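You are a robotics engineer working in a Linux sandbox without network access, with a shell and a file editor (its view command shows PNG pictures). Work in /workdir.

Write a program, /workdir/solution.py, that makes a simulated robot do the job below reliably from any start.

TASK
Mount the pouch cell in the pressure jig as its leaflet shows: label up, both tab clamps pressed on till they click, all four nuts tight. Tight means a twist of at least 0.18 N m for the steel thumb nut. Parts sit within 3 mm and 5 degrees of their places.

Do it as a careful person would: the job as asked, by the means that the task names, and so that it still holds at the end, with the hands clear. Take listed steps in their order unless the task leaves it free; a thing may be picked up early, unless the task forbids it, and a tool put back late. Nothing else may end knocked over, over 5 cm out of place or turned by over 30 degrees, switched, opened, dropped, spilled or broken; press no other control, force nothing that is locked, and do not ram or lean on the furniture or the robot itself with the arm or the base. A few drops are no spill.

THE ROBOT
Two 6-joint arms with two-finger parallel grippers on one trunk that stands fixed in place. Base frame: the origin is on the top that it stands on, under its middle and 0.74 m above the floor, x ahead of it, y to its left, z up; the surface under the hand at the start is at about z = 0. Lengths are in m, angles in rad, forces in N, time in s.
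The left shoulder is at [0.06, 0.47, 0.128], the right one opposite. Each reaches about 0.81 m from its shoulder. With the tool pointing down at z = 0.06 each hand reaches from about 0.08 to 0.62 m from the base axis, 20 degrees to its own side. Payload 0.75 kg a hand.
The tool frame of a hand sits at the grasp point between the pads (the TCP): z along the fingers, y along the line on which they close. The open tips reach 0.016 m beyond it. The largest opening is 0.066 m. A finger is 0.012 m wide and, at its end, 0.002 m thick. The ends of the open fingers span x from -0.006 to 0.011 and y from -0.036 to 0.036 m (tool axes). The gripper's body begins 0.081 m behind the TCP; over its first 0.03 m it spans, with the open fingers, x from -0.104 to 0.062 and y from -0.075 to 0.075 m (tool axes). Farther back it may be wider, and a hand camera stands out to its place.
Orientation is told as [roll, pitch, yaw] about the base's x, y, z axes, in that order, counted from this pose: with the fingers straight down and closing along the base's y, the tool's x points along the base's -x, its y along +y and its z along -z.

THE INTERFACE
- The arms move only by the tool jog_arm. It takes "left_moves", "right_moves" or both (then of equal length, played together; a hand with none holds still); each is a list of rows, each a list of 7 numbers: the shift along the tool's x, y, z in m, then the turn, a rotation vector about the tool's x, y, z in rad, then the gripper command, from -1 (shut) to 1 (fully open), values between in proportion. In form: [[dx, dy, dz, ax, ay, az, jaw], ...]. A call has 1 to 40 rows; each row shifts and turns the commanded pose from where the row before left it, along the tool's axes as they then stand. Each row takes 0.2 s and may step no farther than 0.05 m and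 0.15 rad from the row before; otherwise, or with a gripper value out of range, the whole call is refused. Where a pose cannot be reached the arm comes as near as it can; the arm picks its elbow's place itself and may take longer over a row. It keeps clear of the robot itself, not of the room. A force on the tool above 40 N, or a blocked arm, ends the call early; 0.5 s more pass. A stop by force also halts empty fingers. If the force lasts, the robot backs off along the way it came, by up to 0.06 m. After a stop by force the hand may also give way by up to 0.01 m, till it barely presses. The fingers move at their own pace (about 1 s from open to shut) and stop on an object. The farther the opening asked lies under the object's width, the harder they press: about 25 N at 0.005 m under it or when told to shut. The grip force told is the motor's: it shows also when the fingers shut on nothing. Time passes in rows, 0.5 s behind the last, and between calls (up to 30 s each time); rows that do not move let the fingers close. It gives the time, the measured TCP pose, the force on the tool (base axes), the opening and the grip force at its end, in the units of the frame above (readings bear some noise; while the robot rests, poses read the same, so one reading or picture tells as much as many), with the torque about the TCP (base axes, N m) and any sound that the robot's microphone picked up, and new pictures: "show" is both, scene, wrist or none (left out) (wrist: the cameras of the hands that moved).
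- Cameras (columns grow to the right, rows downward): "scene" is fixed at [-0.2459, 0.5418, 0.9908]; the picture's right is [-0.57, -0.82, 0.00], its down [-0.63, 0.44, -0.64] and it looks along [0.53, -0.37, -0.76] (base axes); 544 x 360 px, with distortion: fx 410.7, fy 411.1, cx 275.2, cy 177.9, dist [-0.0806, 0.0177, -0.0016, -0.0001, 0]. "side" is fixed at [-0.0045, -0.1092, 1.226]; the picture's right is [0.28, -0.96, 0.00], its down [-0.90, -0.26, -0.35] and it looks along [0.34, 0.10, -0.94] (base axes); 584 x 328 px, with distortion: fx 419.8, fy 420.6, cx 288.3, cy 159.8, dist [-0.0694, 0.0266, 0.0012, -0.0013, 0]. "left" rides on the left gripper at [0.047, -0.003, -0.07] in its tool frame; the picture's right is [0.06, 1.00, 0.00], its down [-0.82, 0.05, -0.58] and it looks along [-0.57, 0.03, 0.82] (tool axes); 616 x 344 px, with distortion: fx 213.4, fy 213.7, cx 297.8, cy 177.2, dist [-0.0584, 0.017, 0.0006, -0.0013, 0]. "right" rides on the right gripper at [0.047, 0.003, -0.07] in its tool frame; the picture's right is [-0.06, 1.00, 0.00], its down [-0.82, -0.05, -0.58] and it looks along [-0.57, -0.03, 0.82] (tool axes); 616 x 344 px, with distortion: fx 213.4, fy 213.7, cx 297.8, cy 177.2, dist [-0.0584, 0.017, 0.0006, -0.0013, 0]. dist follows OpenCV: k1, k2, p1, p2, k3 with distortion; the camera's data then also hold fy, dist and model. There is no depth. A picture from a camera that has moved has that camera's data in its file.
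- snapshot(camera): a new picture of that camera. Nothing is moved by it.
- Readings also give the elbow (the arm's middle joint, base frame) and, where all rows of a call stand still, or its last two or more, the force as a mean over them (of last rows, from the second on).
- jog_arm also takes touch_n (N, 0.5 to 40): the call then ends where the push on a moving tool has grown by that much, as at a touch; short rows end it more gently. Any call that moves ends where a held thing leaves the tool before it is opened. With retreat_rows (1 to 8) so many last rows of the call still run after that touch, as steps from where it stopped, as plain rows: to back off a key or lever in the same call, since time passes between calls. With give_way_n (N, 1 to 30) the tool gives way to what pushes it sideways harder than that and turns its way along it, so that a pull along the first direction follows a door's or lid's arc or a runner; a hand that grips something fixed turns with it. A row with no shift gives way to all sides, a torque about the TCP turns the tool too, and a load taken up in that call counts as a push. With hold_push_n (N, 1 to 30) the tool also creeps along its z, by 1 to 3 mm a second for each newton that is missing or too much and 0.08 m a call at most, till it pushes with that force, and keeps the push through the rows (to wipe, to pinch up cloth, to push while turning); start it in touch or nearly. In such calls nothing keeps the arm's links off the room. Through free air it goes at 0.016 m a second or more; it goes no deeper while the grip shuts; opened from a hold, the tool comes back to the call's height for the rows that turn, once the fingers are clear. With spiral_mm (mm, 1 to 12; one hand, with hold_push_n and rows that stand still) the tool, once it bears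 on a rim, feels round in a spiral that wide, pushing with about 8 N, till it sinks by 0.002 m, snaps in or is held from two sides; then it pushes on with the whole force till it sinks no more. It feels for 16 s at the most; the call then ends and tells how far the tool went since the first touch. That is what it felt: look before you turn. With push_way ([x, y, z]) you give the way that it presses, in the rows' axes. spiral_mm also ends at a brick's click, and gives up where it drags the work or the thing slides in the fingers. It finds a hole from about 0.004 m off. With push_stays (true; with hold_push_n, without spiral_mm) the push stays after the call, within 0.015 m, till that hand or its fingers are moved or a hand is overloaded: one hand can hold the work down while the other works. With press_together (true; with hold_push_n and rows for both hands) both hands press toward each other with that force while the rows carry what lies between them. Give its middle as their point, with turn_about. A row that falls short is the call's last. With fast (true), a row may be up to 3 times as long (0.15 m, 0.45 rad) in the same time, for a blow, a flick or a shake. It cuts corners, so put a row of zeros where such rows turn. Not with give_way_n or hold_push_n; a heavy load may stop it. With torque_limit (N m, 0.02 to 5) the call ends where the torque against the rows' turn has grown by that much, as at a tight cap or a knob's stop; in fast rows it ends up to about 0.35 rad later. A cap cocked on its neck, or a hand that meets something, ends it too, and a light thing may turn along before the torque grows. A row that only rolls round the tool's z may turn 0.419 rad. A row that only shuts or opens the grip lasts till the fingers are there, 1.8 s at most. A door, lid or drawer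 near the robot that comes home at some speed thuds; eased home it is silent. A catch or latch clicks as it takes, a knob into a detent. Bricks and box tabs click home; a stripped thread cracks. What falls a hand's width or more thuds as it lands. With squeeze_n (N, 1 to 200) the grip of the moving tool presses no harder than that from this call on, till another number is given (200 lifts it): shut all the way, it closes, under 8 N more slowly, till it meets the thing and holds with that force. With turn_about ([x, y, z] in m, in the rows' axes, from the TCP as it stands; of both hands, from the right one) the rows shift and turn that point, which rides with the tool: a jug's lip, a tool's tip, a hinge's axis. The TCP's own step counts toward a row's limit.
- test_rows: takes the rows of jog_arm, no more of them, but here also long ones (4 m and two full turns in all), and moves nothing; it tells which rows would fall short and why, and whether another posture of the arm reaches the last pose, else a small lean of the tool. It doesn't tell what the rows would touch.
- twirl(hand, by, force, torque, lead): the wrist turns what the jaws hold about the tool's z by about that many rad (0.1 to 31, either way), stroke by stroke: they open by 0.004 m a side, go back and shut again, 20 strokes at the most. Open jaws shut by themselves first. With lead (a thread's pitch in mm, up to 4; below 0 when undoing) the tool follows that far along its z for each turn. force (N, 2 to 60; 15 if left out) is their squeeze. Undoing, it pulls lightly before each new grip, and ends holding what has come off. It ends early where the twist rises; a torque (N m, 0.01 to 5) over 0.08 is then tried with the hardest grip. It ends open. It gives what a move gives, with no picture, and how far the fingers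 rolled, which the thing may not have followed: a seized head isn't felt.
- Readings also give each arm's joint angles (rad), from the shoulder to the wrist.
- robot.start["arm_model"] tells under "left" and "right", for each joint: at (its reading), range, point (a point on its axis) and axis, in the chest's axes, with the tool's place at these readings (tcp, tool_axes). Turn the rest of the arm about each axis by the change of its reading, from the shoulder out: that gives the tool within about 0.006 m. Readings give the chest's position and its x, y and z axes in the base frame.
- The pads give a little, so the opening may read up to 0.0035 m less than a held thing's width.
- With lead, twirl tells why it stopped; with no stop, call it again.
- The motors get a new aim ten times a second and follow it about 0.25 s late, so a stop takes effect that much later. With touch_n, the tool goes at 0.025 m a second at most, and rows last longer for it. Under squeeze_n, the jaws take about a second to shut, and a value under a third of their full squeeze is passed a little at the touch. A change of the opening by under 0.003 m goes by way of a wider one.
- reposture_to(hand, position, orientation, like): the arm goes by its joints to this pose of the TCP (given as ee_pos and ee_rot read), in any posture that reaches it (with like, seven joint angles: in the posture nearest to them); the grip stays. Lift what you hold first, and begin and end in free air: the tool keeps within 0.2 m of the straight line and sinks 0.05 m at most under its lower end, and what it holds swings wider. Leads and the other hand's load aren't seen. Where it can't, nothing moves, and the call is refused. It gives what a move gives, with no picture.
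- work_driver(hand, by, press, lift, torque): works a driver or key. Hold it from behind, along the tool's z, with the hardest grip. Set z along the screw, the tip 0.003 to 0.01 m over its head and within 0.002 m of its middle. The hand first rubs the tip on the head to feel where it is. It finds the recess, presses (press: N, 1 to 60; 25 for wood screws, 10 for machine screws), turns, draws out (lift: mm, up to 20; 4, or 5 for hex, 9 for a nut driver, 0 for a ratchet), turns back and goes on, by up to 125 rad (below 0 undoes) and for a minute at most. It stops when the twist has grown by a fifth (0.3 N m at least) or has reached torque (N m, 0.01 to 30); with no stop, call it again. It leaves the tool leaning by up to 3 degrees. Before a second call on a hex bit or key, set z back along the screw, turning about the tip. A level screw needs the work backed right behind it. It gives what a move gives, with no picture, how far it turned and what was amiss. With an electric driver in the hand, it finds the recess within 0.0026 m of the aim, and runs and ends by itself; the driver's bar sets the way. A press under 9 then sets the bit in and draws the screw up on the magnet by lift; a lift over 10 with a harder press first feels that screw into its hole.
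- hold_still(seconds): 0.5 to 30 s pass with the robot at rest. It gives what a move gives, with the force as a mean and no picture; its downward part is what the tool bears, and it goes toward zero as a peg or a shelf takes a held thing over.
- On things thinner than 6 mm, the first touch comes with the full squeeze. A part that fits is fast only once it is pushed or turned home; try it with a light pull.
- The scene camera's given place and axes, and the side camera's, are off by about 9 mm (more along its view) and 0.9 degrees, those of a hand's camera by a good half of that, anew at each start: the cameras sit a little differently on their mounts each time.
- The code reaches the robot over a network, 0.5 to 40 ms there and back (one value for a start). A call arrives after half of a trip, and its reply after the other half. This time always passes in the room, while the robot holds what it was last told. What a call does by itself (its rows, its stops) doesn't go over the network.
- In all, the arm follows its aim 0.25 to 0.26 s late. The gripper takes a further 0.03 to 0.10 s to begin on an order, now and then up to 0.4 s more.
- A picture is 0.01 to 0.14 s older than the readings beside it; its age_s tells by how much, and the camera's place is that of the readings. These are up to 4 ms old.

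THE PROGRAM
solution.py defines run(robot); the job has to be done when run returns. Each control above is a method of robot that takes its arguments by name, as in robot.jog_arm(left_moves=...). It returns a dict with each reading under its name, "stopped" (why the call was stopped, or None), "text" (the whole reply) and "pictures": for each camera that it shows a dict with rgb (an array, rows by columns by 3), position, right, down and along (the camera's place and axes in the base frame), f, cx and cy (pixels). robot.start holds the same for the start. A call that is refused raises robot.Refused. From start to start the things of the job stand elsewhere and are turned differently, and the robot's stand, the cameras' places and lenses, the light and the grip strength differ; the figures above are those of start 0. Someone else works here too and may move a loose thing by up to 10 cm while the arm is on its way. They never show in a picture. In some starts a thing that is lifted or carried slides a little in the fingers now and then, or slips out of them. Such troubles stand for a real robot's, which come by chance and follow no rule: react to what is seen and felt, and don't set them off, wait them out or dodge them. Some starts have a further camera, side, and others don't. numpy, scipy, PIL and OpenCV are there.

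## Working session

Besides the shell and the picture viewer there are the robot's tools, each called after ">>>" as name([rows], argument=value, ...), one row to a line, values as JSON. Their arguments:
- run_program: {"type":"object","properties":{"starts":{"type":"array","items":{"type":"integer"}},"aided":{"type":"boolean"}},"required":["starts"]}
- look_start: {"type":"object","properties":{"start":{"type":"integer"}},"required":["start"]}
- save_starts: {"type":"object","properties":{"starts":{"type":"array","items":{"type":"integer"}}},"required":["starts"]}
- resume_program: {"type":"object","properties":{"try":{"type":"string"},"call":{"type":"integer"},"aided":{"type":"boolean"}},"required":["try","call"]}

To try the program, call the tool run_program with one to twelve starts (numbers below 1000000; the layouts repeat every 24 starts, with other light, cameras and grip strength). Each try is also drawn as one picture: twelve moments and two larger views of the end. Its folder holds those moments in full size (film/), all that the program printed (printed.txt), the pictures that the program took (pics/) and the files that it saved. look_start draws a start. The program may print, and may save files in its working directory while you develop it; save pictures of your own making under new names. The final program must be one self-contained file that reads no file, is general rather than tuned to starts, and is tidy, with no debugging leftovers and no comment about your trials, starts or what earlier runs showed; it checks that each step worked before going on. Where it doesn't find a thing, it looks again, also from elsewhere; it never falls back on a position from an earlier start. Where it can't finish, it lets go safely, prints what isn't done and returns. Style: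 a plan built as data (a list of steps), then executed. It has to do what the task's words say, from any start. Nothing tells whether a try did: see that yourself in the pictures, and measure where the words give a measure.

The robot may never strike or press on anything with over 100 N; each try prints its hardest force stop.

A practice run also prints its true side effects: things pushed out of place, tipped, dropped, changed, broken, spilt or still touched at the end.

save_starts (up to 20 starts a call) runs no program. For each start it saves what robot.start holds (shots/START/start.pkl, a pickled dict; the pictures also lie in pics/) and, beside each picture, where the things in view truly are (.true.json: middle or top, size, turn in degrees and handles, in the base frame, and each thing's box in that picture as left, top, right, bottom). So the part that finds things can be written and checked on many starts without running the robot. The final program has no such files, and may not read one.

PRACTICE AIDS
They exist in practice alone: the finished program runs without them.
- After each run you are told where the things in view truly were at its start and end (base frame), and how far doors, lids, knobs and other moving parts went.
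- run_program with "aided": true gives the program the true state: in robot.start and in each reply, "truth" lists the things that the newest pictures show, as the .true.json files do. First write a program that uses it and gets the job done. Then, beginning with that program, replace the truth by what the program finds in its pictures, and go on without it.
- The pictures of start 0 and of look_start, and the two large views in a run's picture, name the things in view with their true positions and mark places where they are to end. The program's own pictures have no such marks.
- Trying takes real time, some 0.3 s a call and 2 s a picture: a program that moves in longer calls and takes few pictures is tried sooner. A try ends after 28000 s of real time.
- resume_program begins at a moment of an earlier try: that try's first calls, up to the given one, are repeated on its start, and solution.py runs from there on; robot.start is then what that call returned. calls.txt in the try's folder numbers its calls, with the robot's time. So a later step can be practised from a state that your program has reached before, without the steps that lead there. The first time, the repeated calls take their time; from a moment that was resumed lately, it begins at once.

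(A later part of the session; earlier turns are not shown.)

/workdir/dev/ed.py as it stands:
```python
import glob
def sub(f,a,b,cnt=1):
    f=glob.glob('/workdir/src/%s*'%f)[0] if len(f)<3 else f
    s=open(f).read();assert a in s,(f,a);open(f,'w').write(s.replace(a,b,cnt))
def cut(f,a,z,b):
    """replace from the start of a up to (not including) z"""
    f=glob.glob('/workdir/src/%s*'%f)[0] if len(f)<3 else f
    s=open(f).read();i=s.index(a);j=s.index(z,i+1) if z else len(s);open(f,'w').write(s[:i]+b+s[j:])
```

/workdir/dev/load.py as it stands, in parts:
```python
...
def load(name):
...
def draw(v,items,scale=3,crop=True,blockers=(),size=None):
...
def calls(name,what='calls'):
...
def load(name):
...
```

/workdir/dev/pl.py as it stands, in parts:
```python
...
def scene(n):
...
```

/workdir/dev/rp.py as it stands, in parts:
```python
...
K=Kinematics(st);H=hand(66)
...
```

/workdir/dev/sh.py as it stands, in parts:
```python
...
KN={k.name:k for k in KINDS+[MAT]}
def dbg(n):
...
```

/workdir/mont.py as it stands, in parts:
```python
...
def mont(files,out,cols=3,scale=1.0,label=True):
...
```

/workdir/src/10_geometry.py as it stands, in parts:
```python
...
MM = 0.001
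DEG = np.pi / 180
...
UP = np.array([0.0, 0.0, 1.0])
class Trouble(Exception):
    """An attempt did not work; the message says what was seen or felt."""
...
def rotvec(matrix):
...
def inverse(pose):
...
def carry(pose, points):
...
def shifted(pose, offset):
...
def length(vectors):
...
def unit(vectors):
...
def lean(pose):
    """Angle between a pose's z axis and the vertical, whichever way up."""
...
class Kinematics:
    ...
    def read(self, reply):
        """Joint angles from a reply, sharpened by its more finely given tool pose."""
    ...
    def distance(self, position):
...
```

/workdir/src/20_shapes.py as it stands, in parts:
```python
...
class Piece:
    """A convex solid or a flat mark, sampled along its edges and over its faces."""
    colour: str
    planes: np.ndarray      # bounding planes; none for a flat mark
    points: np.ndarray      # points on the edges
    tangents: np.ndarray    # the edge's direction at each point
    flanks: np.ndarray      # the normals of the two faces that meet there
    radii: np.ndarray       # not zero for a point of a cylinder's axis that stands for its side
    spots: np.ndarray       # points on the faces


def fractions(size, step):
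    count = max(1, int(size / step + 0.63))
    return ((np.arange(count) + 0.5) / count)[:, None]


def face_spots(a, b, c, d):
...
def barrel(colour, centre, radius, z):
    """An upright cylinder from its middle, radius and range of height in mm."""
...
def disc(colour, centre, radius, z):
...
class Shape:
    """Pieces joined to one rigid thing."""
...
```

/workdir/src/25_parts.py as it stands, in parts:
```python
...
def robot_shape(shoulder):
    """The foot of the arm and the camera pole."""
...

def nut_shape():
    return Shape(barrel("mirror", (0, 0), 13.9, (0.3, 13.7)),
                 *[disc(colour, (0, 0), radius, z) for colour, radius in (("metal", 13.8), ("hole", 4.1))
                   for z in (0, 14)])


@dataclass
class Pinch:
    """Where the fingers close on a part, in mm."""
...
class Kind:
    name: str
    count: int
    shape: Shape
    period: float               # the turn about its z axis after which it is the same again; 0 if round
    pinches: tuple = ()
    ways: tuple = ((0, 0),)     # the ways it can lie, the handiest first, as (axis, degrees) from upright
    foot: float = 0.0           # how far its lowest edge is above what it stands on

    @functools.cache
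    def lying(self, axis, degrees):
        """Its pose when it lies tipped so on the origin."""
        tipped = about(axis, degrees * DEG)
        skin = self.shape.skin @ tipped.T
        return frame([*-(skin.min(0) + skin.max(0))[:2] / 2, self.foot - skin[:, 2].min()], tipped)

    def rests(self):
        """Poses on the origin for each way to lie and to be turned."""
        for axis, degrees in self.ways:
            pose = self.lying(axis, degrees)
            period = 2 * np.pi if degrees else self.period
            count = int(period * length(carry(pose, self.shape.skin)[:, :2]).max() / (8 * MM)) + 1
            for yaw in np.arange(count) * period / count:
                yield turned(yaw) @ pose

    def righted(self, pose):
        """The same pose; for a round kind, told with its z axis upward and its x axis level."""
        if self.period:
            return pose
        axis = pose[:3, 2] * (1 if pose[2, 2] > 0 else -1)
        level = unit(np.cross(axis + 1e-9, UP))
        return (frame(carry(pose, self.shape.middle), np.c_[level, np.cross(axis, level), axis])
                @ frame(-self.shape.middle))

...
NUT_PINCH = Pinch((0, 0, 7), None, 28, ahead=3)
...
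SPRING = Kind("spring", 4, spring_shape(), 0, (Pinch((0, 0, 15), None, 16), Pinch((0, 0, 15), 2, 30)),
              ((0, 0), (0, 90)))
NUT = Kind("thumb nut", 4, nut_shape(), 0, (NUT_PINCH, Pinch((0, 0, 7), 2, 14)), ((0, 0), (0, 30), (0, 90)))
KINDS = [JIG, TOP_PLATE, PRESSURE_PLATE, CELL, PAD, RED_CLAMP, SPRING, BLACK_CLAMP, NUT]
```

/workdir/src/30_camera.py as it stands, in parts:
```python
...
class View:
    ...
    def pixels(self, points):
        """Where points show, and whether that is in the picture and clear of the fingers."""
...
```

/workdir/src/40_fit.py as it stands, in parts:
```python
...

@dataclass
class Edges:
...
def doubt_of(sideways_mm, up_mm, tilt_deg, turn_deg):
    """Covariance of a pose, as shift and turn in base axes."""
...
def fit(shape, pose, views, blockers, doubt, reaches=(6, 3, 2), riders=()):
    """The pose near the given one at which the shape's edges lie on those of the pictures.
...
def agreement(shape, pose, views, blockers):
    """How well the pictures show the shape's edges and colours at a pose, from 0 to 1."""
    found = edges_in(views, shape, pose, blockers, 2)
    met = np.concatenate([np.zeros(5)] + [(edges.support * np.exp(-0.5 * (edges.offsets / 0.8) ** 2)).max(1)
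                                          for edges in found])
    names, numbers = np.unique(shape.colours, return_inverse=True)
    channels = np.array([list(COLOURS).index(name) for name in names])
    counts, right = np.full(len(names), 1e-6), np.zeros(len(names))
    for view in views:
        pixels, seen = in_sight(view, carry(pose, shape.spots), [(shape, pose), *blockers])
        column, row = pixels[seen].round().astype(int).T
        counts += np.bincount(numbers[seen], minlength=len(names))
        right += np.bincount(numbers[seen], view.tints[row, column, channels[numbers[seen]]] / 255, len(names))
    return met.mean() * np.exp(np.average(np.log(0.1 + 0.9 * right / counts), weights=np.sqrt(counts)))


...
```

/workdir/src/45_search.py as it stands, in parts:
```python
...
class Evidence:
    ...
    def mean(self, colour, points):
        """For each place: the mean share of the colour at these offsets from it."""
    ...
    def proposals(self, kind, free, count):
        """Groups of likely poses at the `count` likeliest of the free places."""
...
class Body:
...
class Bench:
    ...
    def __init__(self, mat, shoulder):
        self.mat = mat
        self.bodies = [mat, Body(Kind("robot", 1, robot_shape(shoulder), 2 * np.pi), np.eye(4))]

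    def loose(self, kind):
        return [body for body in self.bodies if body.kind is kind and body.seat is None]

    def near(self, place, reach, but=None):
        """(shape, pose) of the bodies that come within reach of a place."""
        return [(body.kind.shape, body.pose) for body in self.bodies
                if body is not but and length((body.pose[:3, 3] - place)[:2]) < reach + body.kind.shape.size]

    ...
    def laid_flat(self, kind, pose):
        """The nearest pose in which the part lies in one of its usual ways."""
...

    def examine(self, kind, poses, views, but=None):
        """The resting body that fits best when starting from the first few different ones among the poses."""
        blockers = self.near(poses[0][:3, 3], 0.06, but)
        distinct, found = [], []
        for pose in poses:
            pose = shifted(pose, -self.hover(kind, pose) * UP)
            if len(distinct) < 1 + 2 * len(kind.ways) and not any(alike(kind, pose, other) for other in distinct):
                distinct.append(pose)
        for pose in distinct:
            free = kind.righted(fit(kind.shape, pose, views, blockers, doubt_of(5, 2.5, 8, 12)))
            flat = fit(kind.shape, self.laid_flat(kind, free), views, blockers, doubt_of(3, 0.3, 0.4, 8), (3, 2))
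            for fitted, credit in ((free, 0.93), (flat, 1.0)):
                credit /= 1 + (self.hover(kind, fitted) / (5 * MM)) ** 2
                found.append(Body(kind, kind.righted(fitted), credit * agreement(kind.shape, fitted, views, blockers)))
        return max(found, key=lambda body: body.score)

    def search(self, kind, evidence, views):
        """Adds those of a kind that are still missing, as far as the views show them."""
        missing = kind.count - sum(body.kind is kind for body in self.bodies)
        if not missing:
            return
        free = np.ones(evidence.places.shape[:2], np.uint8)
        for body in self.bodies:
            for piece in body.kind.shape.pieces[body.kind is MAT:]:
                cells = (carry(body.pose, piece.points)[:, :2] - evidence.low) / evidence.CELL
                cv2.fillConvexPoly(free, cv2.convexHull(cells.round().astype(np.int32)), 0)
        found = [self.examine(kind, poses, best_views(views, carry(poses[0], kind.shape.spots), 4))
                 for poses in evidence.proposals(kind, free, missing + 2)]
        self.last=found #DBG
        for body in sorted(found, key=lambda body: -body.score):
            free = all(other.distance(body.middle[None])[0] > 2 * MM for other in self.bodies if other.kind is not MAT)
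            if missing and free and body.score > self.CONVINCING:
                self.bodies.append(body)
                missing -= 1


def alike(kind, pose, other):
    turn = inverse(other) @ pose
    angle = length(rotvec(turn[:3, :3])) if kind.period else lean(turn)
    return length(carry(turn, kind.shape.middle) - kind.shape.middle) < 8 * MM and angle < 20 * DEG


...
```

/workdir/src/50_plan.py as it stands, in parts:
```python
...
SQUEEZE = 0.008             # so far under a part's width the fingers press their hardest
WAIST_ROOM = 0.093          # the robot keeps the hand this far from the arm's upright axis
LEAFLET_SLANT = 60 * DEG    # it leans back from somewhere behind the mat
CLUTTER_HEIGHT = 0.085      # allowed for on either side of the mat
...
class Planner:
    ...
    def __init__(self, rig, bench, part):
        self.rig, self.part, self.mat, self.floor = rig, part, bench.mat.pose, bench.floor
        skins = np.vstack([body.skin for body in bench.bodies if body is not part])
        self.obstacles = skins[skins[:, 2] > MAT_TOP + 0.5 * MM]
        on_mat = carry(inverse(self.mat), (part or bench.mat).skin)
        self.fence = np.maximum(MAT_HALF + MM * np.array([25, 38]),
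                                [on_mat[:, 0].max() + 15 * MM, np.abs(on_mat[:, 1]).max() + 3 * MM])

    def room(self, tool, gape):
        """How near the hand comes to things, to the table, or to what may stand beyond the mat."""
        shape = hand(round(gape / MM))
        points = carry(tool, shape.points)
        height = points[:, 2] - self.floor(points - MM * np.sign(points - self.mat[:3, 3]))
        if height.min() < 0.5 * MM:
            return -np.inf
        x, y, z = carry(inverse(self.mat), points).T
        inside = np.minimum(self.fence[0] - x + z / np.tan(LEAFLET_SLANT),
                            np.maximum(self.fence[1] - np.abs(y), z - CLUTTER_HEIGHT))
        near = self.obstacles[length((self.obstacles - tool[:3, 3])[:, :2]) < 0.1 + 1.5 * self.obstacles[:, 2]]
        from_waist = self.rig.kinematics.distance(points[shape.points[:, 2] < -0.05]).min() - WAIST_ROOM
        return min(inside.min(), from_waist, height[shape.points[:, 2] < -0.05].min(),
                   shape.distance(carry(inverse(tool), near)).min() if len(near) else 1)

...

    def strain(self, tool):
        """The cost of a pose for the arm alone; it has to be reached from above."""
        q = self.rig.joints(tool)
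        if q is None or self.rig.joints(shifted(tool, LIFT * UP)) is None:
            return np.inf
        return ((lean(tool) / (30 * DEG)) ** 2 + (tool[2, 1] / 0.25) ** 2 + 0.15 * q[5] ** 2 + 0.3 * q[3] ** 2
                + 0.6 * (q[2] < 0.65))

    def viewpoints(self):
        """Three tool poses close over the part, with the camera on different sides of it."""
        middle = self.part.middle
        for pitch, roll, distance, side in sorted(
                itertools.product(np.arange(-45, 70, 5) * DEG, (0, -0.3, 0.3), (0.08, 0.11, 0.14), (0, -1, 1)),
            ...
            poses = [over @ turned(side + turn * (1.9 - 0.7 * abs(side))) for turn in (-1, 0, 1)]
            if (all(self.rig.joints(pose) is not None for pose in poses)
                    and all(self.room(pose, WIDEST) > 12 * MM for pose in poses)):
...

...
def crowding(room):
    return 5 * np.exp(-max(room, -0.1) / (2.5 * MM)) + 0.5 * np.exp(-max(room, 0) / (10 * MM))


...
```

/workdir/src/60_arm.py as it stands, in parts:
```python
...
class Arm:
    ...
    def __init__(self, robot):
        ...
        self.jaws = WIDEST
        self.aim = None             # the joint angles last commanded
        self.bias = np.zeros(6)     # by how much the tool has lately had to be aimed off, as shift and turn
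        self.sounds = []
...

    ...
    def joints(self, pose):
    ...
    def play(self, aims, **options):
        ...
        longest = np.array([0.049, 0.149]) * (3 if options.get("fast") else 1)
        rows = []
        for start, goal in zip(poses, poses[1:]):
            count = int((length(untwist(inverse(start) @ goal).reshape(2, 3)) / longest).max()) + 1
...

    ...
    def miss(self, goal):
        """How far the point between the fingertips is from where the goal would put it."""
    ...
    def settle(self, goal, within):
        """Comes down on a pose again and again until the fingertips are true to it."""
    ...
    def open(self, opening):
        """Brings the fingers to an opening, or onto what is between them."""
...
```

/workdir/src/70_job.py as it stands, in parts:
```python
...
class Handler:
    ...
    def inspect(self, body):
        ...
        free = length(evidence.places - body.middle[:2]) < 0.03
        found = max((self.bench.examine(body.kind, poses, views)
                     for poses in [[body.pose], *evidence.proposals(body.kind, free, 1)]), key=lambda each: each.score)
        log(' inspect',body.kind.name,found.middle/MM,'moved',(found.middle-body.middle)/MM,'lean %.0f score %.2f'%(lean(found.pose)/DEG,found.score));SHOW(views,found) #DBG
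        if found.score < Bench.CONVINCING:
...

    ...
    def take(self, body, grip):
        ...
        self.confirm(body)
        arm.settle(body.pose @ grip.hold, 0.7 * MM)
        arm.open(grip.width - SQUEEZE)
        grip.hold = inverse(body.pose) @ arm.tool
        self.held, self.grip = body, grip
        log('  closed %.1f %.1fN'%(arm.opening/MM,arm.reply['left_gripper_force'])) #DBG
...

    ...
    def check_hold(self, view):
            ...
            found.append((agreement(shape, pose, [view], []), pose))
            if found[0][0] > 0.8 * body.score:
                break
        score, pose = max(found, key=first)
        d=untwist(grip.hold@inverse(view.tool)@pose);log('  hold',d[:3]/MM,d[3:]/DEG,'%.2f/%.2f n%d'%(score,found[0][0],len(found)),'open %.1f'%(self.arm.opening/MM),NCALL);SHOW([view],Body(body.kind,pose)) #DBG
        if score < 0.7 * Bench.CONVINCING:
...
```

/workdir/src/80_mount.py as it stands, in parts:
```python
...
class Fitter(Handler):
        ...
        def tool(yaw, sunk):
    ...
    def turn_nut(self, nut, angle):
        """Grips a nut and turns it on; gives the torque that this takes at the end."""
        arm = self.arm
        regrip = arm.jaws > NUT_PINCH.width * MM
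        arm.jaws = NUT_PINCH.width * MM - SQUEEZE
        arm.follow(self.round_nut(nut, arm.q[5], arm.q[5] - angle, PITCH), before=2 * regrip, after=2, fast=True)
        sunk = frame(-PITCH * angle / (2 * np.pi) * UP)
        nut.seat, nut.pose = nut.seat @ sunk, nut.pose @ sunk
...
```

```bash
cd /workdir && cat > dev/rp3.py <<'EOF'
from rp import *
for n in ('025_start0','025_start9','025_start3'):
    L=calls(n);I=[i for i,l in enumerate(L) if l['name']=='jog_arm' and 'out of reach' in l['r']['text']]
    for i in I[:2]:
        r=L[i]['r'];print(n,i,len(L[i]['kw']['left_moves']),r['stopped'],[l for l in r['text'].split('\n') if 'reach' in l or 'command' in l])
F=np.array([P for P,y in B if y and length((P[:3,3]-K.shoulder)[:2])<.225]);G=np.array([P for P,y in B if not y and length((P[:3,3]-K.shoulder)[:2])<.225])
pts=np.vstack([p.points for p in H.pieces[:4]])
for z in (0,.02,.04,.06):
    d=lambda F:np.array([length(carry(P,pts)-K.shoulder*[1,1,0]-z*UP).min() for P in F])/MM
    print(z,np.percentile(d(F),[0,25,50,75,90,97,100]),np.percentile(d(G),[0,5,25,50]))
EOF
python dev/rp3.py; cat dev/pl.py
```

```text
025_start0 44 17 None ["left hand out of reach, approached as far as the arm can: row 14 (row 14: the arm would meet the robot's body; short by 0.01 m and 0.0 rad)"]
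025_start0 55 21 None ["left hand out of reach, approached as far as the arm can: row 18 (row 18: the arm would meet the robot's body; short by 0.013 m and 0.0 rad)"]
025_start9 151 6 None ["left hand out of reach, approached as far as the arm can: row 1 (row 1: the arm would meet the robot's body; short by 0.011 m and 0.157 rad)"]
025_start9 162 17 None ["left hand out of reach, approached as far as the arm can: row 14 (row 14: the arm would meet the robot's body; short by 0.016 m and 0.0 rad)"]
025_start3 597 5 None ["left hand out of reach, approached as far as the arm can: row 5 (row 5: the arm would meet the robot's body; short by 0.007 m and 0.017 rad)"]
0 [ 99.1 122.  130.  135.7 139.3 148.1 161.3] [105.6 123.2 138.  153.2]
0.02 [ 95.1 113.4 119.7 125.7 128.7 139.3 154.9] [101.7 114.7 128.1 142.7]
0.04 [ 83.5 107.5 112.7 117.6 120.6 130.3 150.5] [ 89.2 106.6 118.8 132.5]
0.06 [ 72.3 100.7 108.1 112.5 115.5 122.1 147.4] [ 77.5  95.7 112.2 122.9]
from det import *
KN={k.name:k for k in KINDS+[MAT]}
def scene(n):
    L=pickle.load(open(f'shots/{int(n[9:])%24}/start.pkl','rb'));rig=Rig(L);st,D=pickle.load(open(f'v/det2_{n}.pkl','rb'));rig.stand=st
    B=Bench(Body(MAT,D[0][1]),rig.kinematics.shoulder);B.bodies+=[Body(KN[a],KN[a].righted(P)) for a,P in D[1:] if a in KN];return rig,B
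SE={PAD:(0,0,0),CELL:(0,0,8),RED_CLAMP:(16,-68.5,14),BLACK_CLAMP:(-16,-68.5,14),PRESSURE_PLATE:(0,0,26),SPRING:(50,30,34),TOP_PLATE:(0,0,64),NUT:(50,30,82)}
def one(n):
    rig,B=scene(n);jig=B.loose(JIG)[0];o=[];t0=time.time()
    for b in B.bodies:
        if b.kind not in SE: continue
        p=Planner(rig,B,b);g=p.choose([(jig.pose@frame(np.array(SE[b.kind])*MM)@s,0) for s in b.kind.spins()],True)
        s='%s%s'%(b.kind.name[:2],'%.0f'%g.cost if g else '-')
        if not g or g.cost>7:
            g=p.choose(p.stopovers(),False)
            s+='(%.0f,%.0f>%.0f%s)'%(g.cost,lean(b.pose@g.hold)/DEG,lean(g.end@g.hold)/DEG,'L' if lean(g.end)>.6 else '') if g else '(NONE)'
        o.append(s)
    print(n[9:],'%.0fs'%(time.time()-t0),*o,flush=True)
if __name__=='__main__':
    import multiprocessing as mp
    with mp.Pool(2) as p: p.map(one,[n for n in G if (len(sys.argv)<2 or n[9:] in sys.argv[1:])],1)
```

```bash
cd /workdir && cp src_old2/40_fit.py src/ && cat > dev/hf.py <<'EOF'
from sh import *
TN={'thumb nut':'steel thumb nut','spring':'blue spring'}
for n in sys.argv[1].split(','):
    rig,S,D=dbg(n);L=calls(n);print(n)
    def truth(v):
        k=KN[v.names[0]];m=carry(v.items[0][1],k.shape.middle);T=[t for t in L[v.call]['r']['truth'] if t['name'].endswith(v.names[0])]
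        t=min(T,key=lambda t:length(t['centre']-m),default=None);return t,m
    for a,v in zip(S,S[1:]):
        if v.names==a.names and v.names[0] in sys.argv[2].split(',') and a.opening>v.opening+.004 and v.tool[2,3]>a.tool[2,3]+.02 and v.call-a.call<12 and a.tool[2,3]<.07:
            (t0,m0),(t1,m1)=truth(a),truth(v)
            if not t0 or not t1: continue
            closed=rig.tool(rig.kinematics.read(L[v.call-2]['r']));nom=carry(v.tool@inverse(closed),m0)
            R=v.tool[:3,:3];true=np.array(t1['centre'])-t0['centre']+m0
            print(' ',v.call,v.names[0][:8],'lean %2.0f op %.1f'%(lean(v.tool)/DEG,v.opening/MM),'at',carry(inverse(closed),m0)/MM,'true',(true-nom)@R/MM,'fit',(m1-nom)@R/MM,'tilt',t0['tilt'],t1['tilt'],'%.0f'%(lean(v.items[0][1])/DEG))
EOF
python dev/hf.py 025_start2,025_start3,025_start12 "thumb nut,spring"
```

```text
025_start2
  289 spring lean  0 op 15.1 at [ 3.   0.2 11.3] true [ 0.1 -0.3 -0.4] fit [ 0.1 -0.3 -0.5] tilt 0 0 0
  316 spring lean  0 op 15.0 at [ 4.1 -0.6 12. ] true [-0.2  0.8 -0.5] fit [ 0.2  0.5 -1. ] tilt 0 1 1
  347 spring lean  0 op 14.5 at [ 3.5 -0.2 11.5] true [-0.6 -0.4  0. ] fit [ 0.3  0.1 -0.8] tilt 0 0 0
  374 spring lean  1 op 14.5 at [ 3.9 -0.2 11.5] true [ 0.5 -0.3 -0.6] fit [ 0.3  0.1 -0.7] tilt 0 0 0
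  428 thumb nu lean 11 op 27.0 at [ 3.5  0.4 11.8] true [-0.6 -0.2 -0.5] fit [-0.3 -0.4 -0.1] tilt 0 0 1
  449 thumb nu lean  1 op 26.2 at [ 2.9  0.  11.5] true [0.5 0.8 0.3] fit [-2.2 -0.   3. ] tilt 0 0 2
  491 thumb nu lean  0 op 26.6 at [ 3.1  0.5 11.5] true [ 0.3 -0.3 -0.6] fit [-0.8 -0.4  1. ] tilt 0 0 1
  531 thumb nu lean 45 op 25.3 at [-0.7 -1.6 14. ] true [1.5 1.8 1.6] fit [1.2 1.7 4.3] tilt 0 1 9
  553 thumb nu lean  1 op 27.4 at [ 3.1 -0.  11.5] true [0.7 0.4 0.3] fit [-2.1 -0.1  2.6] tilt 0 0 6
  602 thumb nu lean 16 op 25.3 at [ 3.6  0.6 11.5] true [-0.1 -0.4 -0.4] fit [ 0.3 -0.5 -0.2] tilt 37 38 36
  623 thumb nu lean  0 op 25.4 at [ 3.  -0.5 11.9] true [0.3 0.  0.1] fit [-2.5  0.3  2.9] tilt 0 0 3
025_start3
  337 spring lean  0 op 14.4 at [ 3.  -1.  11.3] true [ 0.5  0.8 -0.1] fit [ 0.3  0.8 -0.6] tilt 0 0 1
  369 spring lean  5 op 14.1 at [ 2.5 -0.7  5.8] true [0.3 0.4 0.2] fit [ 0.5  0.7 -0.4] tilt 0 1 1
  390 spring lean  0 op 14.3 at [ 3.8 -0.4 13.1] true [-0.   0.5 -0.6] fit [ 0.1  0.4 -0.7] tilt 0 0 0
  422 spring lean  0 op 14.8 at [ 3.6 -0.3 11.9] true [ 0.3 -0.7  0.2] fit [ 0.   0.2 -0.7] tilt 0 0 0
  448 spring lean 35 op 14.9 at [ 4.6  0.6 12.8] true [-0.3 -0.9  0.3] fit [-2.5 -0.5  4. ] tilt 0 1 2
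  472 spring lean  0 op 14.4 at [ 3.9 -0.8 11.2] true [-0.3  0.7  0.7] fit [ 0.1  0.7 -0.6] tilt 0 0 0
  530 thumb nu lean  6 op 25.0 at [ 4.3  3.4 13.5] true [-1.3 -4.1 -3.1] fit [-3.4 -3.3 -0.2] tilt 0 0 6
  554 thumb nu lean  0 op 25.1 at [ 5.1 -0.3 11.8] true [-0.7 -0.1 -0.3] fit [-1.8  0.3  2.3] tilt 0 2 3
  619 thumb nu lean  0 op 25.0 at [ 2.4  0.7 13.5] true [-0.  -0.7  0.1] fit [-0.6 -0.5  0.9] tilt 0 0 4
  664 thumb nu lean 15 op 25.2 at [ 2.7  0.5 12. ] true [ 0.4 -1.6 -0.2] fit [-1.4 -0.1  1.6] tilt 0 1 25
  687 thumb nu lean  0 op 25.0 at [ 3.  -0.2 11.4] true [-0.7 -0.1 -0.3] fit [-1.7  0.3  2.6] tilt 0 1 2
  735 thumb nu lean  0 op 25.3 at [ 3.1 -0.2 12. ] true [-0.4 -0.3  0.4] fit [-3.2  0.2  3.2] tilt 0 1 1
  762 thumb nu lean  1 op 26.7 at [ 3.6 -0.1 12.3] true [0.2 0.  0.3] fit [-1.5  0.1  0.7] tilt 0 0 7
025_start12
  331 spring lean  0 op 15.0 at [ 4.   0.3 11.8] true [-0.2 -0.1  0.4] fit [ 0.3 -0.1 -0.9] tilt 0 0 0
  360 spring lean 20 op 15.0 at [ 5.5 -0.3 17.1] true [-0.1  0.5  0.5] fit [-0.5  0.4 -0.1] tilt 0 0 1
  382 spring lean  0 op 15.1 at [ 3.6 -0.3 10.9] true [0.  0.9 0.1] fit [-0.2  0.5 -0.3] tilt 0 0 0
  410 spring lean  5 op 14.9 at [ 3.1  0.  12.3] true [ 0.5 -0.  -0.3] fit [ 0.1  0.1 -0.6] tilt 0 1 1
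  431 spring lean  0 op 15.4 at [ 2.8 -0.2 11.2] true [-0.7  0.7  0.2] fit [-0.   0.3 -0.7] tilt 0 0 0
  461 spring lean 40 op 14.6 at [ 3.1  0.7 10.7] true [-0.5 -0.6 -0.2] fit [-0.  -0.5  0. ] tilt 0 0 1
  482 spring lean  0 op 14.9 at [ 3.8  0.2 11.6] true [-0.4 -1.   0.1] fit [ 0.2 -0.1 -0.4] tilt 0 0 1
  541 thumb nu lean 11 op 25.1 at [ 3.7  0.4 12.5] true [ 1.   0.3 -0.4] fit [ 0.9 -0.1 -0.4] tilt 0 0 1
  565 thumb nu lean  0 op 26.7 at [ 2.4  0.1 11.7] true [-0.5  0.   0.1] fit [-0.8  0.1  0.5] tilt 0 0 4
  611 thumb nu lean  1 op 26.6 at [ 3.5  0.2 11.6] true [ 0.1 -0.2 -0.1] fit [-1.6  0.1  2.8] tilt 0 0 5
  658 thumb nu lean  0 op 25.2 at [ 2.4 -0.1 11.4] true [0.5 0.5 0.2] fit [-1.3  0.   2.3] tilt 0 0 5
  702 thumb nu lean  1 op 25.7 at [ 3.6 -0.3 11.1] true [-1.3  0.6 -0. ] fit [-1.8  0.4  1.2] tilt 0 0 1
  748 thumb nu lean  1 op 27.2 at [ 3.2 -0.4 11.8] true [ 0.5  0.2 -0.5] fit [-1.   0.5  0. ] tilt 0 1 5
```

```bash
cd /workdir && cat > dev/t1.py <<'EOF'
from sh import *
ims=[]
for n,cs in (('025_start2',(449,553,623)),('025_start3',(735,)),('025_start12',(611,658))):
    rig,S,D=dbg(n);L=calls(n)
    for a,v in zip(S,S[1:]):
        if v.call in cs:
            closed=rig.tool(rig.kinematics.read(L[v.call-2]['r']));nom=v.tool@inverse(closed)@a.items[0][1]
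            c=v.pixels(carry(nom,NUT.shape.middle)[None])[0][0]
            f=lambda v,it:cv2.getRectSubPix(draw(v,it,4,False),(380,380),tuple(c*4))
            ims+=[f(v,[]),f(v,[(NUT.shape,nom)])]
mont(ims,'v/a.png',4)
EOF
python dev/t1.py
```

```text
(no output)
```

View /workdir/v/a.png

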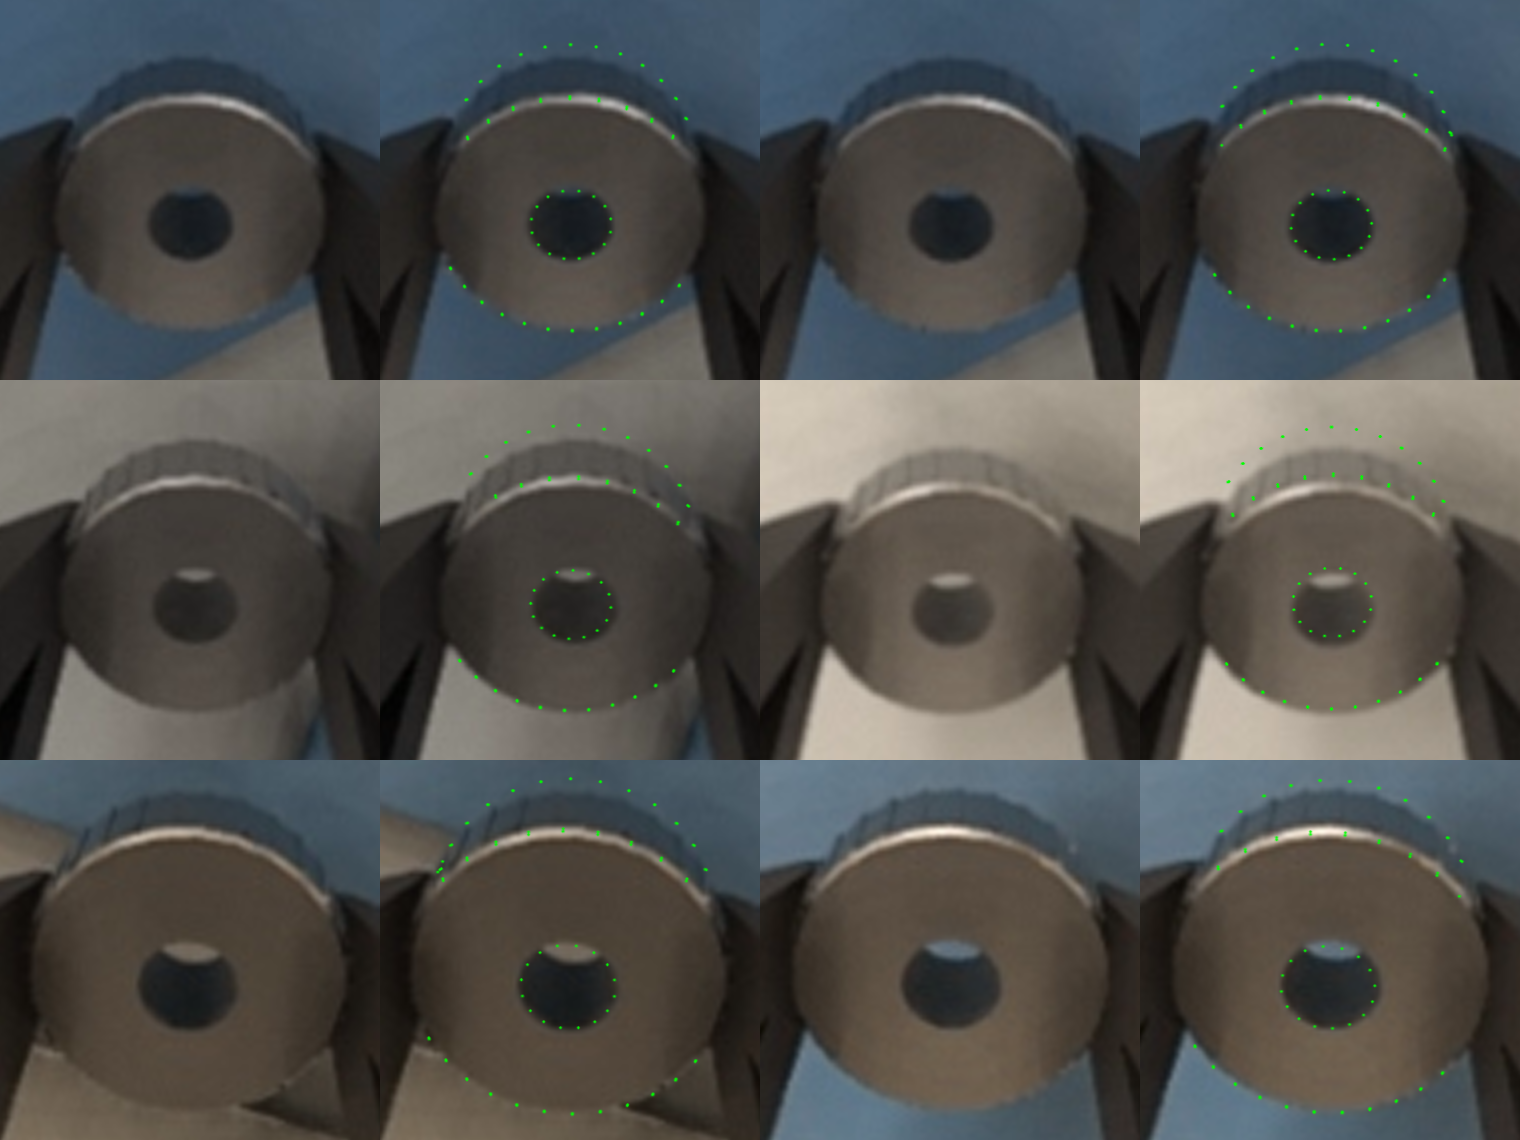

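```bash
cd /workdir && cat > dev/t1.py <<'EOF'
from sh import *
C=[]
for n in ('025_start2','025_start12'):
    rig,S,D=dbg(n)
    ST=[(int(f.split('state')[1][:-4]),pickle.load(open(f,'rb'))) for f in glob.glob(f'runs/{n}/state*.pkl')];ST.sort(key=first)
    for v in S:
        D=[D for c,D in ST if c<=v.call][-1]
        for P in [P for a,P,sc,se in D['bodies'] if a=='thumb nut' and se is not None]+[P for (s,P),a in zip(v.items,v.names) if a=='thumb nut' and lean(P)>.4 and v.call<650]:
            m=carry(P,NUT.shape.middle);px,ok=v.pixels(carry(P,NUT.shape.skin));d=v.eye-m
            if ok.mean()>.8: C.append((length(d)*(.25+abs(unit(d)@P[:3,2])),v,P,px))
C.sort(key=first);ims=[]
for w,v,P,px in C[:40:4]+[c for c in C if lean(c[2])>.4][:5]:
    c=(px.min(0)+px.max(0))/2;r=int((px.max(0)-px.min(0)).max()*4+40)
    ims+=[cv2.resize(cv2.getRectSubPix(np.uint8(255*(draw(v,it,4,False)/255)**.6),(r,r),tuple(c*4)),(260,260)) for it in ([(NUT.shape,P)],)]
mont(ims,'v/a.png',5)
EOF
python dev/t1.py
```

```text
(no output)
```

View /workdir/v/a.png

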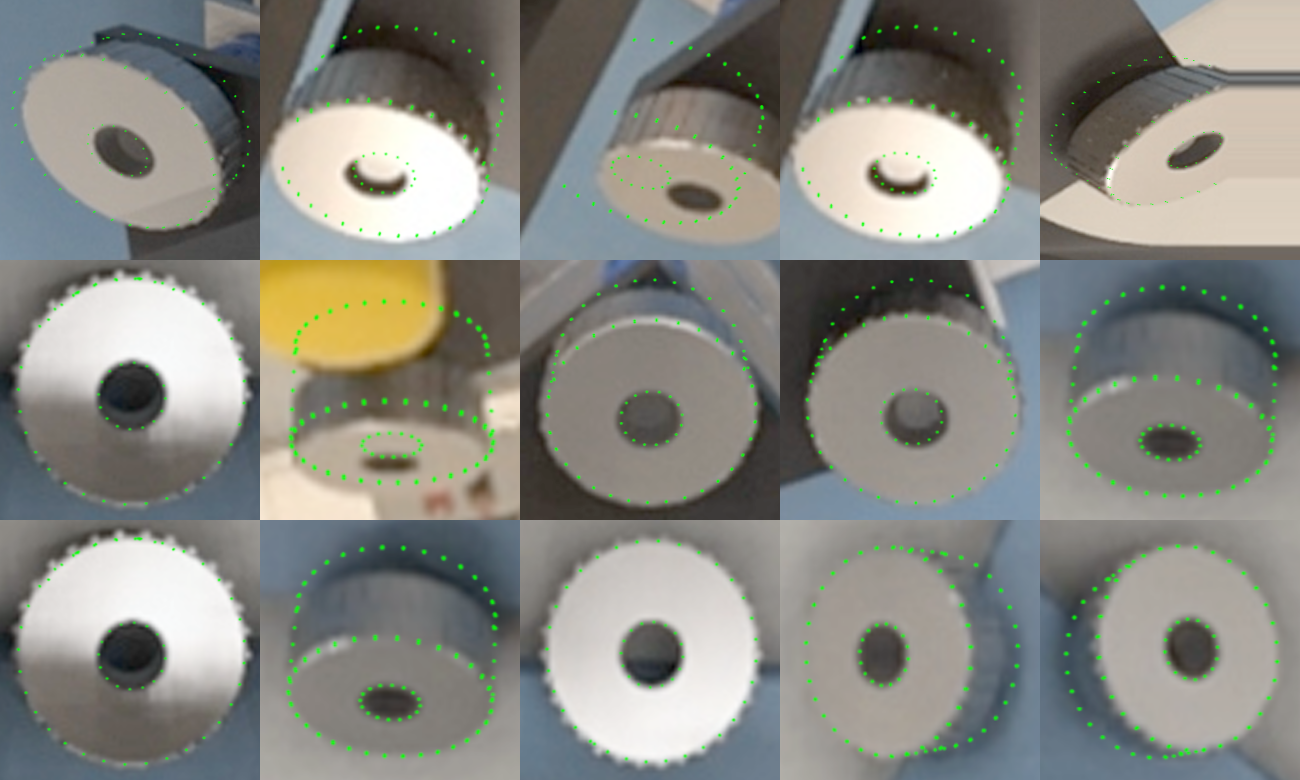

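```bash
cd /workdir && cat > dev/t2.py <<'EOF'
from sh import *
import json,collections
T=collections.Counter()
for f in glob.glob('shots/*/pics/*scene.true.json'):
    j=json.load(open(f));j=j if isinstance(j,list) else j.get('things',j)
    for t in j:
        if 'nut' in t['name']: T[t['tilt']]+=1
print(T)
def mk(zb=4.2,r=13.9,rt=13.8,zt=13.7,rh=4.1):
    return Shape(barrel("mirror",(0,0),r,(zb,zt)),barrel("mirror",(0,0),8.5,(0.1,zb)),disc("metal",(0,0),rt,14),disc("hole",(0,0),rh,14),disc("hole",(0,0),rh,0))
G=[];Hd=[]
for n in ('025_start2','025_start3','025_start12'):
    rig,S,D=dbg(n);L=calls(n)
    for c,g in itertools.groupby(S,lambda v:v.call):
        g=list(g)
        if len(g)==3 and g[0].names==['thumb nut'] and c<640: G.append(g)
    for a,v in zip(S,S[1:]):
        if v.names==a.names==['thumb nut'] and a.opening>v.opening+.004 and v.tool[2,3]>a.tool[2,3]+.02 and v.call-a.call<12 and a.tool[2,3]<.07 and lean(v.tool)<.05:
            closed=rig.tool(rig.kinematics.read(L[v.call-2]['r']));Hd.append((v,v.tool@inverse(closed)@a.items[0][1]))
print(len(G),len(Hd))
for kw in [dict(zb=z) for z in (.3,3.5,4.2,4.8,5.5)]+[dict(r=13.6),dict(r=14.2),dict(rt=13.3),dict(rt=13.5,zt=13.3),dict(rh=4.3)]:
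    s=mk(**kw);sc=[];dz=[];hd=[]
    for g in G:
        P=fit(s,g[0].items[0][1],g,[],doubt_of(2,2,3,3));sc.append(agreement(s,P,g,[]));dz.append((P[2,3]/MM+3)%6-3 if lean(P)<.1 else np.nan)
    for v,nom in Hd:
        P=fit(s,nom,[v],[],doubt_of(2,1,4,4),(8,4,2,2));hd.append([*(carry(P,(0,0,.009))-carry(nom,(0,0,.009)))@v.tool[:3,:3]/MM,lean(inverse(nom)@P)/DEG,10*agreement(s,P,[v],[])])
    print(kw,'%.3f dz %.2f'%(np.mean(sc),np.nanmedian(dz)),np.mean(hd,0),np.std(hd,0))
EOF
python dev/t2.py
```

```text
Counter({0: 89, 7: 2, 38: 1, 37: 1, 25: 1, 26: 1, 32: 1})
14 14
{'zb': 0.3} 0.684 dz -0.26 [-0.1  0.1 -0.1  1.4  4.6] [0.5 0.3 0.3 0.7 0.8]
{'zb': 3.5} 0.696 dz -0.34 [-0.1  0.1 -0.1  1.5  5.4] [0.4 0.3 0.3 0.7 0.9]
{'zb': 4.2} 0.698 dz -0.38 [ 0.1  0.1 -0.4  1.6  5.4] [0.4 0.3 0.3 0.9 0.9]
{'zb': 4.8} 0.697 dz -0.38 [ 0.2  0.1 -0.6  1.4  5.4] [0.4 0.3 0.3 1.1 0.8]
{'zb': 5.5} 0.692 dz -0.40 [ 0.4  0.1 -0.7  0.9  5.3] [0.3 0.3 0.3 0.4 0.8]
{'r': 13.6} 0.660 dz -0.10 [ 0.4  0.  -0.9  1.1  5.2] [0.4 0.3 0.2 0.9 0.8]
{'r': 14.2} 0.682 dz -0.34 [-0.3  0.1  0.2  1.3  5. ] [0.4 0.3 0.2 0.7 0.9]
{'rt': 13.3} 0.632 dz 0.25 [ 0.2  0.  -0.6  0.9  5.2] [0.4 0.3 0.2 0.6 0.8]
{'rt': 13.5, 'zt': 13.3} 0.667 dz 0.11 [ 0.1  0.1 -0.7  1.1  5.2] [0.4 0.4 0.2 0.6 0.9]
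{'rh': 4.3} 0.691 dz -0.42 [ 0.   0.1 -0.3  1.3  5.5] [0.4 0.3 0.2 0.8 0.8]
```

```bash
cd /workdir && cat > dev/e1.py <<'EOF'
from ed import *
# ---- shapes / parts
sub('20','''    spots: np.ndarray       # points on the faces

''','''    spots: np.ndarray       # points on the faces

    def moved(self, pose):
        turn = pose[:3, :3].T
        return Piece(self.colour, self.planes @ inverse(pose), carry(pose, self.points), self.tangents @ turn,
                     self.flanks @ turn, self.radii, carry(pose, self.spots))

''')
cut('25','def nut_shape','@dataclass','''def nut_shape():
    """A knurled head on a narrow collar."""
    return Shape(barrel("mirror", (0, 0), 13.9, (3.8, 13.7)), barrel("mirror", (0, 0), 8.5, (0.1, 3.8)),
                 disc("metal", (0, 0), 13.7, 14), disc("metal", (0, 0), 13.7, 3.6),
                 *[disc("hole", (0, 0), 4.15, z) for z in (0, 14)])


''')
sub('25','''    foot: float = 0.0           # how far its lowest edge is above what it stands on
''','''    foot: float = 0.0           # how far its lowest edge is above what it stands on
    flips: bool = False         # whether it is the same upside down
''')
sub('25','period = 2 * np.pi if degrees else self.period','period = 2 * np.pi if degrees % 180 else self.period')
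sub('25','for a round kind, told with its z axis upward and its x axis level.','for a round kind, told with its x axis level and, if it flips, its z axis upward.')
sub('25','(1 if pose[2, 2] > 0 else -1)','(-1 if self.flips and pose[2, 2] < 0 else 1)')
sub('25','''              ((0, 0), (0, 90)))
NUT = Kind("thumb nut", 4, nut_shape(), 0, (NUT_PINCH, Pinch((0, 0, 7), 2, 14)), ((0, 0), (0, 30), (0, 90)))''','''              ((0, 0), (0, 90)), flips=True)
NUT = Kind("thumb nut", 4, nut_shape(), 0, (NUT_PINCH, Pinch((0, 0, 7), 2, 14)), ((0, 0), (0, 33), (0, 90), (0, 180)))''')
# ---- fit
sub('40','''    met = np.concatenate([np.zeros(5)] + [(edges.support * np.exp(-0.5 * (edges.offsets / 0.8) ** 2)).max(1)
                                          for edges in found])
''','''    met = sum((edges.support * np.exp(-0.5 * (edges.offsets / 0.8) ** 2)).max(1).sum() for edges in found)
    met /= max(30, 5 + sum(len(edges.points) for edges in found))
''')
sub('40','return met.mean() * np.exp','return met * np.exp')
# ---- bench
sub('45','''        self.bodies = [mat, Body(Kind("robot", 1, robot_shape(shoulder), 2 * np.pi), np.eye(4))]
''','''        self.bodies = [mat, Body(Kind("robot", 1, robot_shape(shoulder), 2 * np.pi), np.eye(4))]
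        self.mishaps = []       # tool poses that were aimed for when something went wrong
''')
sub('45','''    def near(self, place, reach, but=None):''','''    def near(self, place, reach, *but):''')
sub('45','if body is not but and length','if body not in but and length')
cut('45','    def examine','    def search','''    def plausible(self, kind, pose, others):
        """From 0 to 1: whether a part at this pose rests on the floor or on others, and is not sunk into them."""
        skin = carry(pose, kind.shape.skin)
        gaps = np.min([skin[:, 2] + MM, *(shape.distance(carry(inverse(at), skin)) for shape, at in others)], axis=0)
        hover = min(self.hover(kind, pose), max(gaps.min(), 0))
        return ((gaps < -1.5 * MM).mean() < 0.3) / (1 + (hover / (5 * MM)) ** 2)

    def examine(self, kind, poses, views, on_floor=True):
        """The resting body that fits best when starting from the first few different ones among the poses."""
        others = self.near(poses[0][:3, 3], 0.06)
        distinct, found = [], []
        for pose in poses:
            pose = shifted(pose, -on_floor * self.hover(kind, pose) * UP)
            if len(distinct) < 1 + 2 * len(kind.ways) and not any(alike(kind, pose, other) for other in distinct):
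                distinct.append(pose)
        for pose in distinct:
            free = kind.righted(fit(kind.shape, pose, views, others, doubt_of(5, 2.5, 8, 12)))
            flat = fit(kind.shape, self.laid_flat(kind, free), views, others, doubt_of(3, 0.3, 0.4, 8), (3, 2))
            for fitted, credit in ((free, 0.93), (flat, 1.0)):
                credit *= self.plausible(kind, fitted, others)
                found.append(Body(kind, kind.righted(fitted), credit * agreement(kind.shape, fitted, views, others)))
        return max(found, key=lambda body: body.score)

''')
sub('45','if kind.period else lean(turn)','if kind.period else length(turn[:3, 2] - UP)')
# ---- planner
sub('50','''WAIST_ROOM = 0.093          # the robot keeps the hand this far from the arm's upright axis
''','''WAIST_ROOM = 0.093          # the hand is kept this far from the arm's upright axis,
FOOT_ROOM = 0.116           # and the fingers this far from the middle of the arm's foot
''')
sub('50','''        self.rig, self.part, self.mat, self.floor = rig, part, bench.mat.pose, bench.floor
''','''        self.rig, self.part, self.mat, self.floor, self.mishaps = rig, part, bench.mat.pose, bench.floor, bench.mishaps
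''')
sub('50','''        from_waist = self.rig.kinematics.distance(points[shape.points[:, 2] < -0.05]).min() - WAIST_ROOM
        return min(inside.min(), from_waist, height[shape.points[:, 2] < -0.05].min(),
''','''        upper = shape.points[:, 2] < -0.05
        from_waist = self.rig.kinematics.distance(points[upper]).min() - WAIST_ROOM
        from_foot = length(points[~upper] - self.rig.kinematics.shoulder * [1, 1, 0.47]).min() - FOOT_ROOM
        return min(inside.min(), from_waist, from_foot, height[upper].min(),
''')
sub('50','''    def strain(self, tool):''','''    def mishaps_near(self, tool):
        return sum(length((tool - other)[:3, 3] * [1, 1, 0.3]) < 0.025
                   and length(rotvec(tool[:3, :3].T @ other[:3, :3])) < 0.4 for other in self.mishaps)

    def strain(self, tool):''')
sub('50','''+ 0.6 * (q[2] < 0.65))''','''+ 0.6 * (q[2] < 0.65) + 3 * self.mishaps_near(tool))''')
sub('50','''all(self.rig.joints(pose) is not None for pose in poses)''','''all(self.rig.joints(pose) is not None and not self.mishaps_near(pose) for pose in poses)''')
sub('50','''    return 5 * np.exp(-max(room, -0.1) / (2.5 * MM)) + 0.5 * np.exp(-max(room, 0) / (10 * MM))''',
'''    return 5 * np.exp(-room / (2.5 * MM)) + 0.5 * np.exp(-room / (10 * MM)) if room > -1.5 * MM else np.inf''')
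# ---- arm
sub('60','''        self.aim = None             # the joint angles last commanded
''','''        self.aim = None             # the joint angles now commanded
        self.goal = None            # where the last move was meant to take the tool
''')
sub('60','''        rows = []
''','''        rows, self.goal = [], self.rig.tool(aims[-1])
''')
# ---- handler
sub('70','''        found = max((self.bench.examine(body.kind, poses, views)
                     for poses in [[body.pose], *evidence.proposals(body.kind, free, 1)]), key=lambda each: each.score)
''','''        found = max([self.bench.examine(body.kind, [body.pose], views, on_floor=False)]
                    + [self.bench.examine(body.kind, poses, views) for poses in evidence.proposals(body.kind, free, 1)],
                    key=lambda each: each.score)
''')
sub('70','''        arm.settle(body.pose @ grip.hold, 0.7 * MM)
''','''        arm.settle(body.pose @ grip.hold, 0.7 * MM)
        if length(arm.miss(body.pose @ grip.hold)) > 4 * MM:
            raise Trouble(f"the fingers do not get down round the {body.kind.name}")
''')
sub('70','''            if found[0][0] > 0.8 * body.score:
                break
        score, pose = max(found, key=first)
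''','''            if found[0][0] > min(0.8 * body.score, 0.5):
                break
        score, pose = max(found, key=first) if max(found, key=first)[0] > 1.25 * found[0][0] else found[0]
''')
sub('70','''        arm = self.arm
        if self.held:
            self.held.pose = arm.tool''','''        arm = self.arm
        if self.bench:
            self.bench.mishaps.append(arm.goal)
        if self.held:
            self.held.pose = arm.tool''')
EOF
python dev/e1.py && time python dev/pl.py 2>&1 | sort -n
```

```text
1 10s to0 pr0 po0 si0 si0 re-(0,0>0) sp-(2,20>20) sp0 sp0 sp-(1,20>20) bl1 th0 th0 th0 th-(2,38>35)
2 9s to0 pr0 po1 si0 si1 re2 sp1 sp0 sp1 sp0 bl1 th-(0,8>5) th0 th-(5,45>45) th-(1,16>20)
3 5s to0 pr0 po1 si0 si0 re-(0,4>0) sp0 sp-(0,5>5) sp0 sp-(2,35>35) bl-(0,0>0) th-(0,8>5) th1 th6 th0
4 5s to0 pr0 po0 si0 si0 re1 sp0 sp-(0,10>10) sp-(0,5>5) sp0 bl-(12,41>40) th0 th0 th0 th4
5 9s to0 pr0 po0 si-(3,25>25) si0 re5 sp0 sp1 sp-(0,15>15) sp0 bl-(0,0>0) th0 th1 th0 th-(6,46>45)
6 7s to0 pr0 po0 si-(2,3>5) si0 re15(0,5>5) sp0 sp-(3,40>50) sp0 sp-(2,35>35) th0 th0 th0 th-(0,12>10)
13 12s to0 pr0 po1 si0 si0 re-(3,35>35) sp0 sp0 sp0 sp0 bl-(3,45>45) th0 th0 th-(2,25>25) th2
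14 4s to0 pr0 po0 si0 si3 re-(2,15>0) sp0 sp-(0,10>10) sp0 sp-(2,41>50) bl-(5,45>45) th0 th-(1,21>20) th-(2,27>25) th2
16 4s to0 pr0 po0 si0 si1 re1 sp0 sp0 sp-(1,15>15) sp-(5,46>45) th0 th0 th1
20 7s to0 pr0 po-(0,1>0) si0 si-(3,20>20) re1 sp0 sp-(1,20>20) sp-(1,15>15) sp-(4,50>50) bl2 th0 th0 th3 th-(2,35>35)
21 5s to0 pr0 po1 si1 si0 re1 sp0 sp0 sp0 sp-(3,40>50) bl-(NONE) th-(1,10>10) th-(1,20>20) th0 th-(2,27>25)
22 4s to0 pr0 po-(NONE) si5 si0 re1 sp0 sp-(0,5>5) sp0 sp-(6,42>50) bl-(0,0>0) th0 th-(1,17>15) th-(2,34>30) th-(2,10>40)
24 5s to0 pr0 po1 si-(3,35>35) si0 re1 sp0 sp0 sp0 sp-(0,20>20) bl1 th0 th0 th0 th-(2,32>30)
31 9s to0 pr0 po0 si3 si0 re3 sp0 sp0 sp0 sp-(0,5>5) th0 th1 th0 th-(1,15>15)
32 5s to0 pr0 po0 si-(NONE) si1 re3 sp0 sp0 sp0 sp-(3,45>45) bl1 th0 th0 th-(2,35>35) th0
33 3s to0 pr0 po0 si-(NONE) si0 re1 sp0 sp-(3,39>50) sp-(2,40>40) sp-(3,39>50) bl1 th0 th0 th0 th-(1,22>20)
34 7s to0 pr0 po0 si-(1,15>15) si0 re1 sp0 sp1 sp-(0,15>15) sp-(4,41>50) bl2 th0 th0 th0 th0
35 5s to0 pr0 po0 si1 si-(NONE) re1 sp0 sp-(0,10>10) sp-(0,5>5) sp0 bl-(5,27>27) th0 th0 th-(3,32>30) th-(2,30>30)
36 3s to0 pr0 po-(2,25>25) si0 si-(1,5>5) re1 sp0 sp-(0,5>5) sp-(1,20>20) sp-(2,40>40) bl1 th0 th-(0,10>10) th0 th0
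39 5s to0 pr0 po0 si0 si0 re-(0,0>0) sp0 sp0 sp0 sp-(0,10>10) bl-(1,30>10) th-(0,10>5) th-(3,30>30) th0 th0
41 5s to0 pr0 po0 si-(1,2>5) si0 re1 sp0 sp0 sp-(1,20>20) sp-(3,47>45) th1 th0 th0 th0
42 8s to0 pr0 po1 si1 si-(1,13>20) re1 sp0 sp0 sp0 sp0 bl-(1,0>0) th0 th1 th-(0,15>15) th0
43 10s to0 pr0 po1 si0 si0 re-(1,20>20) sp0 sp1 sp0 sp0 bl-(5,35>35) th0 th0 th-(1,21>20) th0
47 6s to0 pr0 po0 si0 si-(7,37>40) re-(0,5>5L) sp0 sp1 sp0 sp0 bl1 th-(0,5>5) th1 th0 th0
real	1m19.119s
user	2m36.037s
sys	0m0.300s
```

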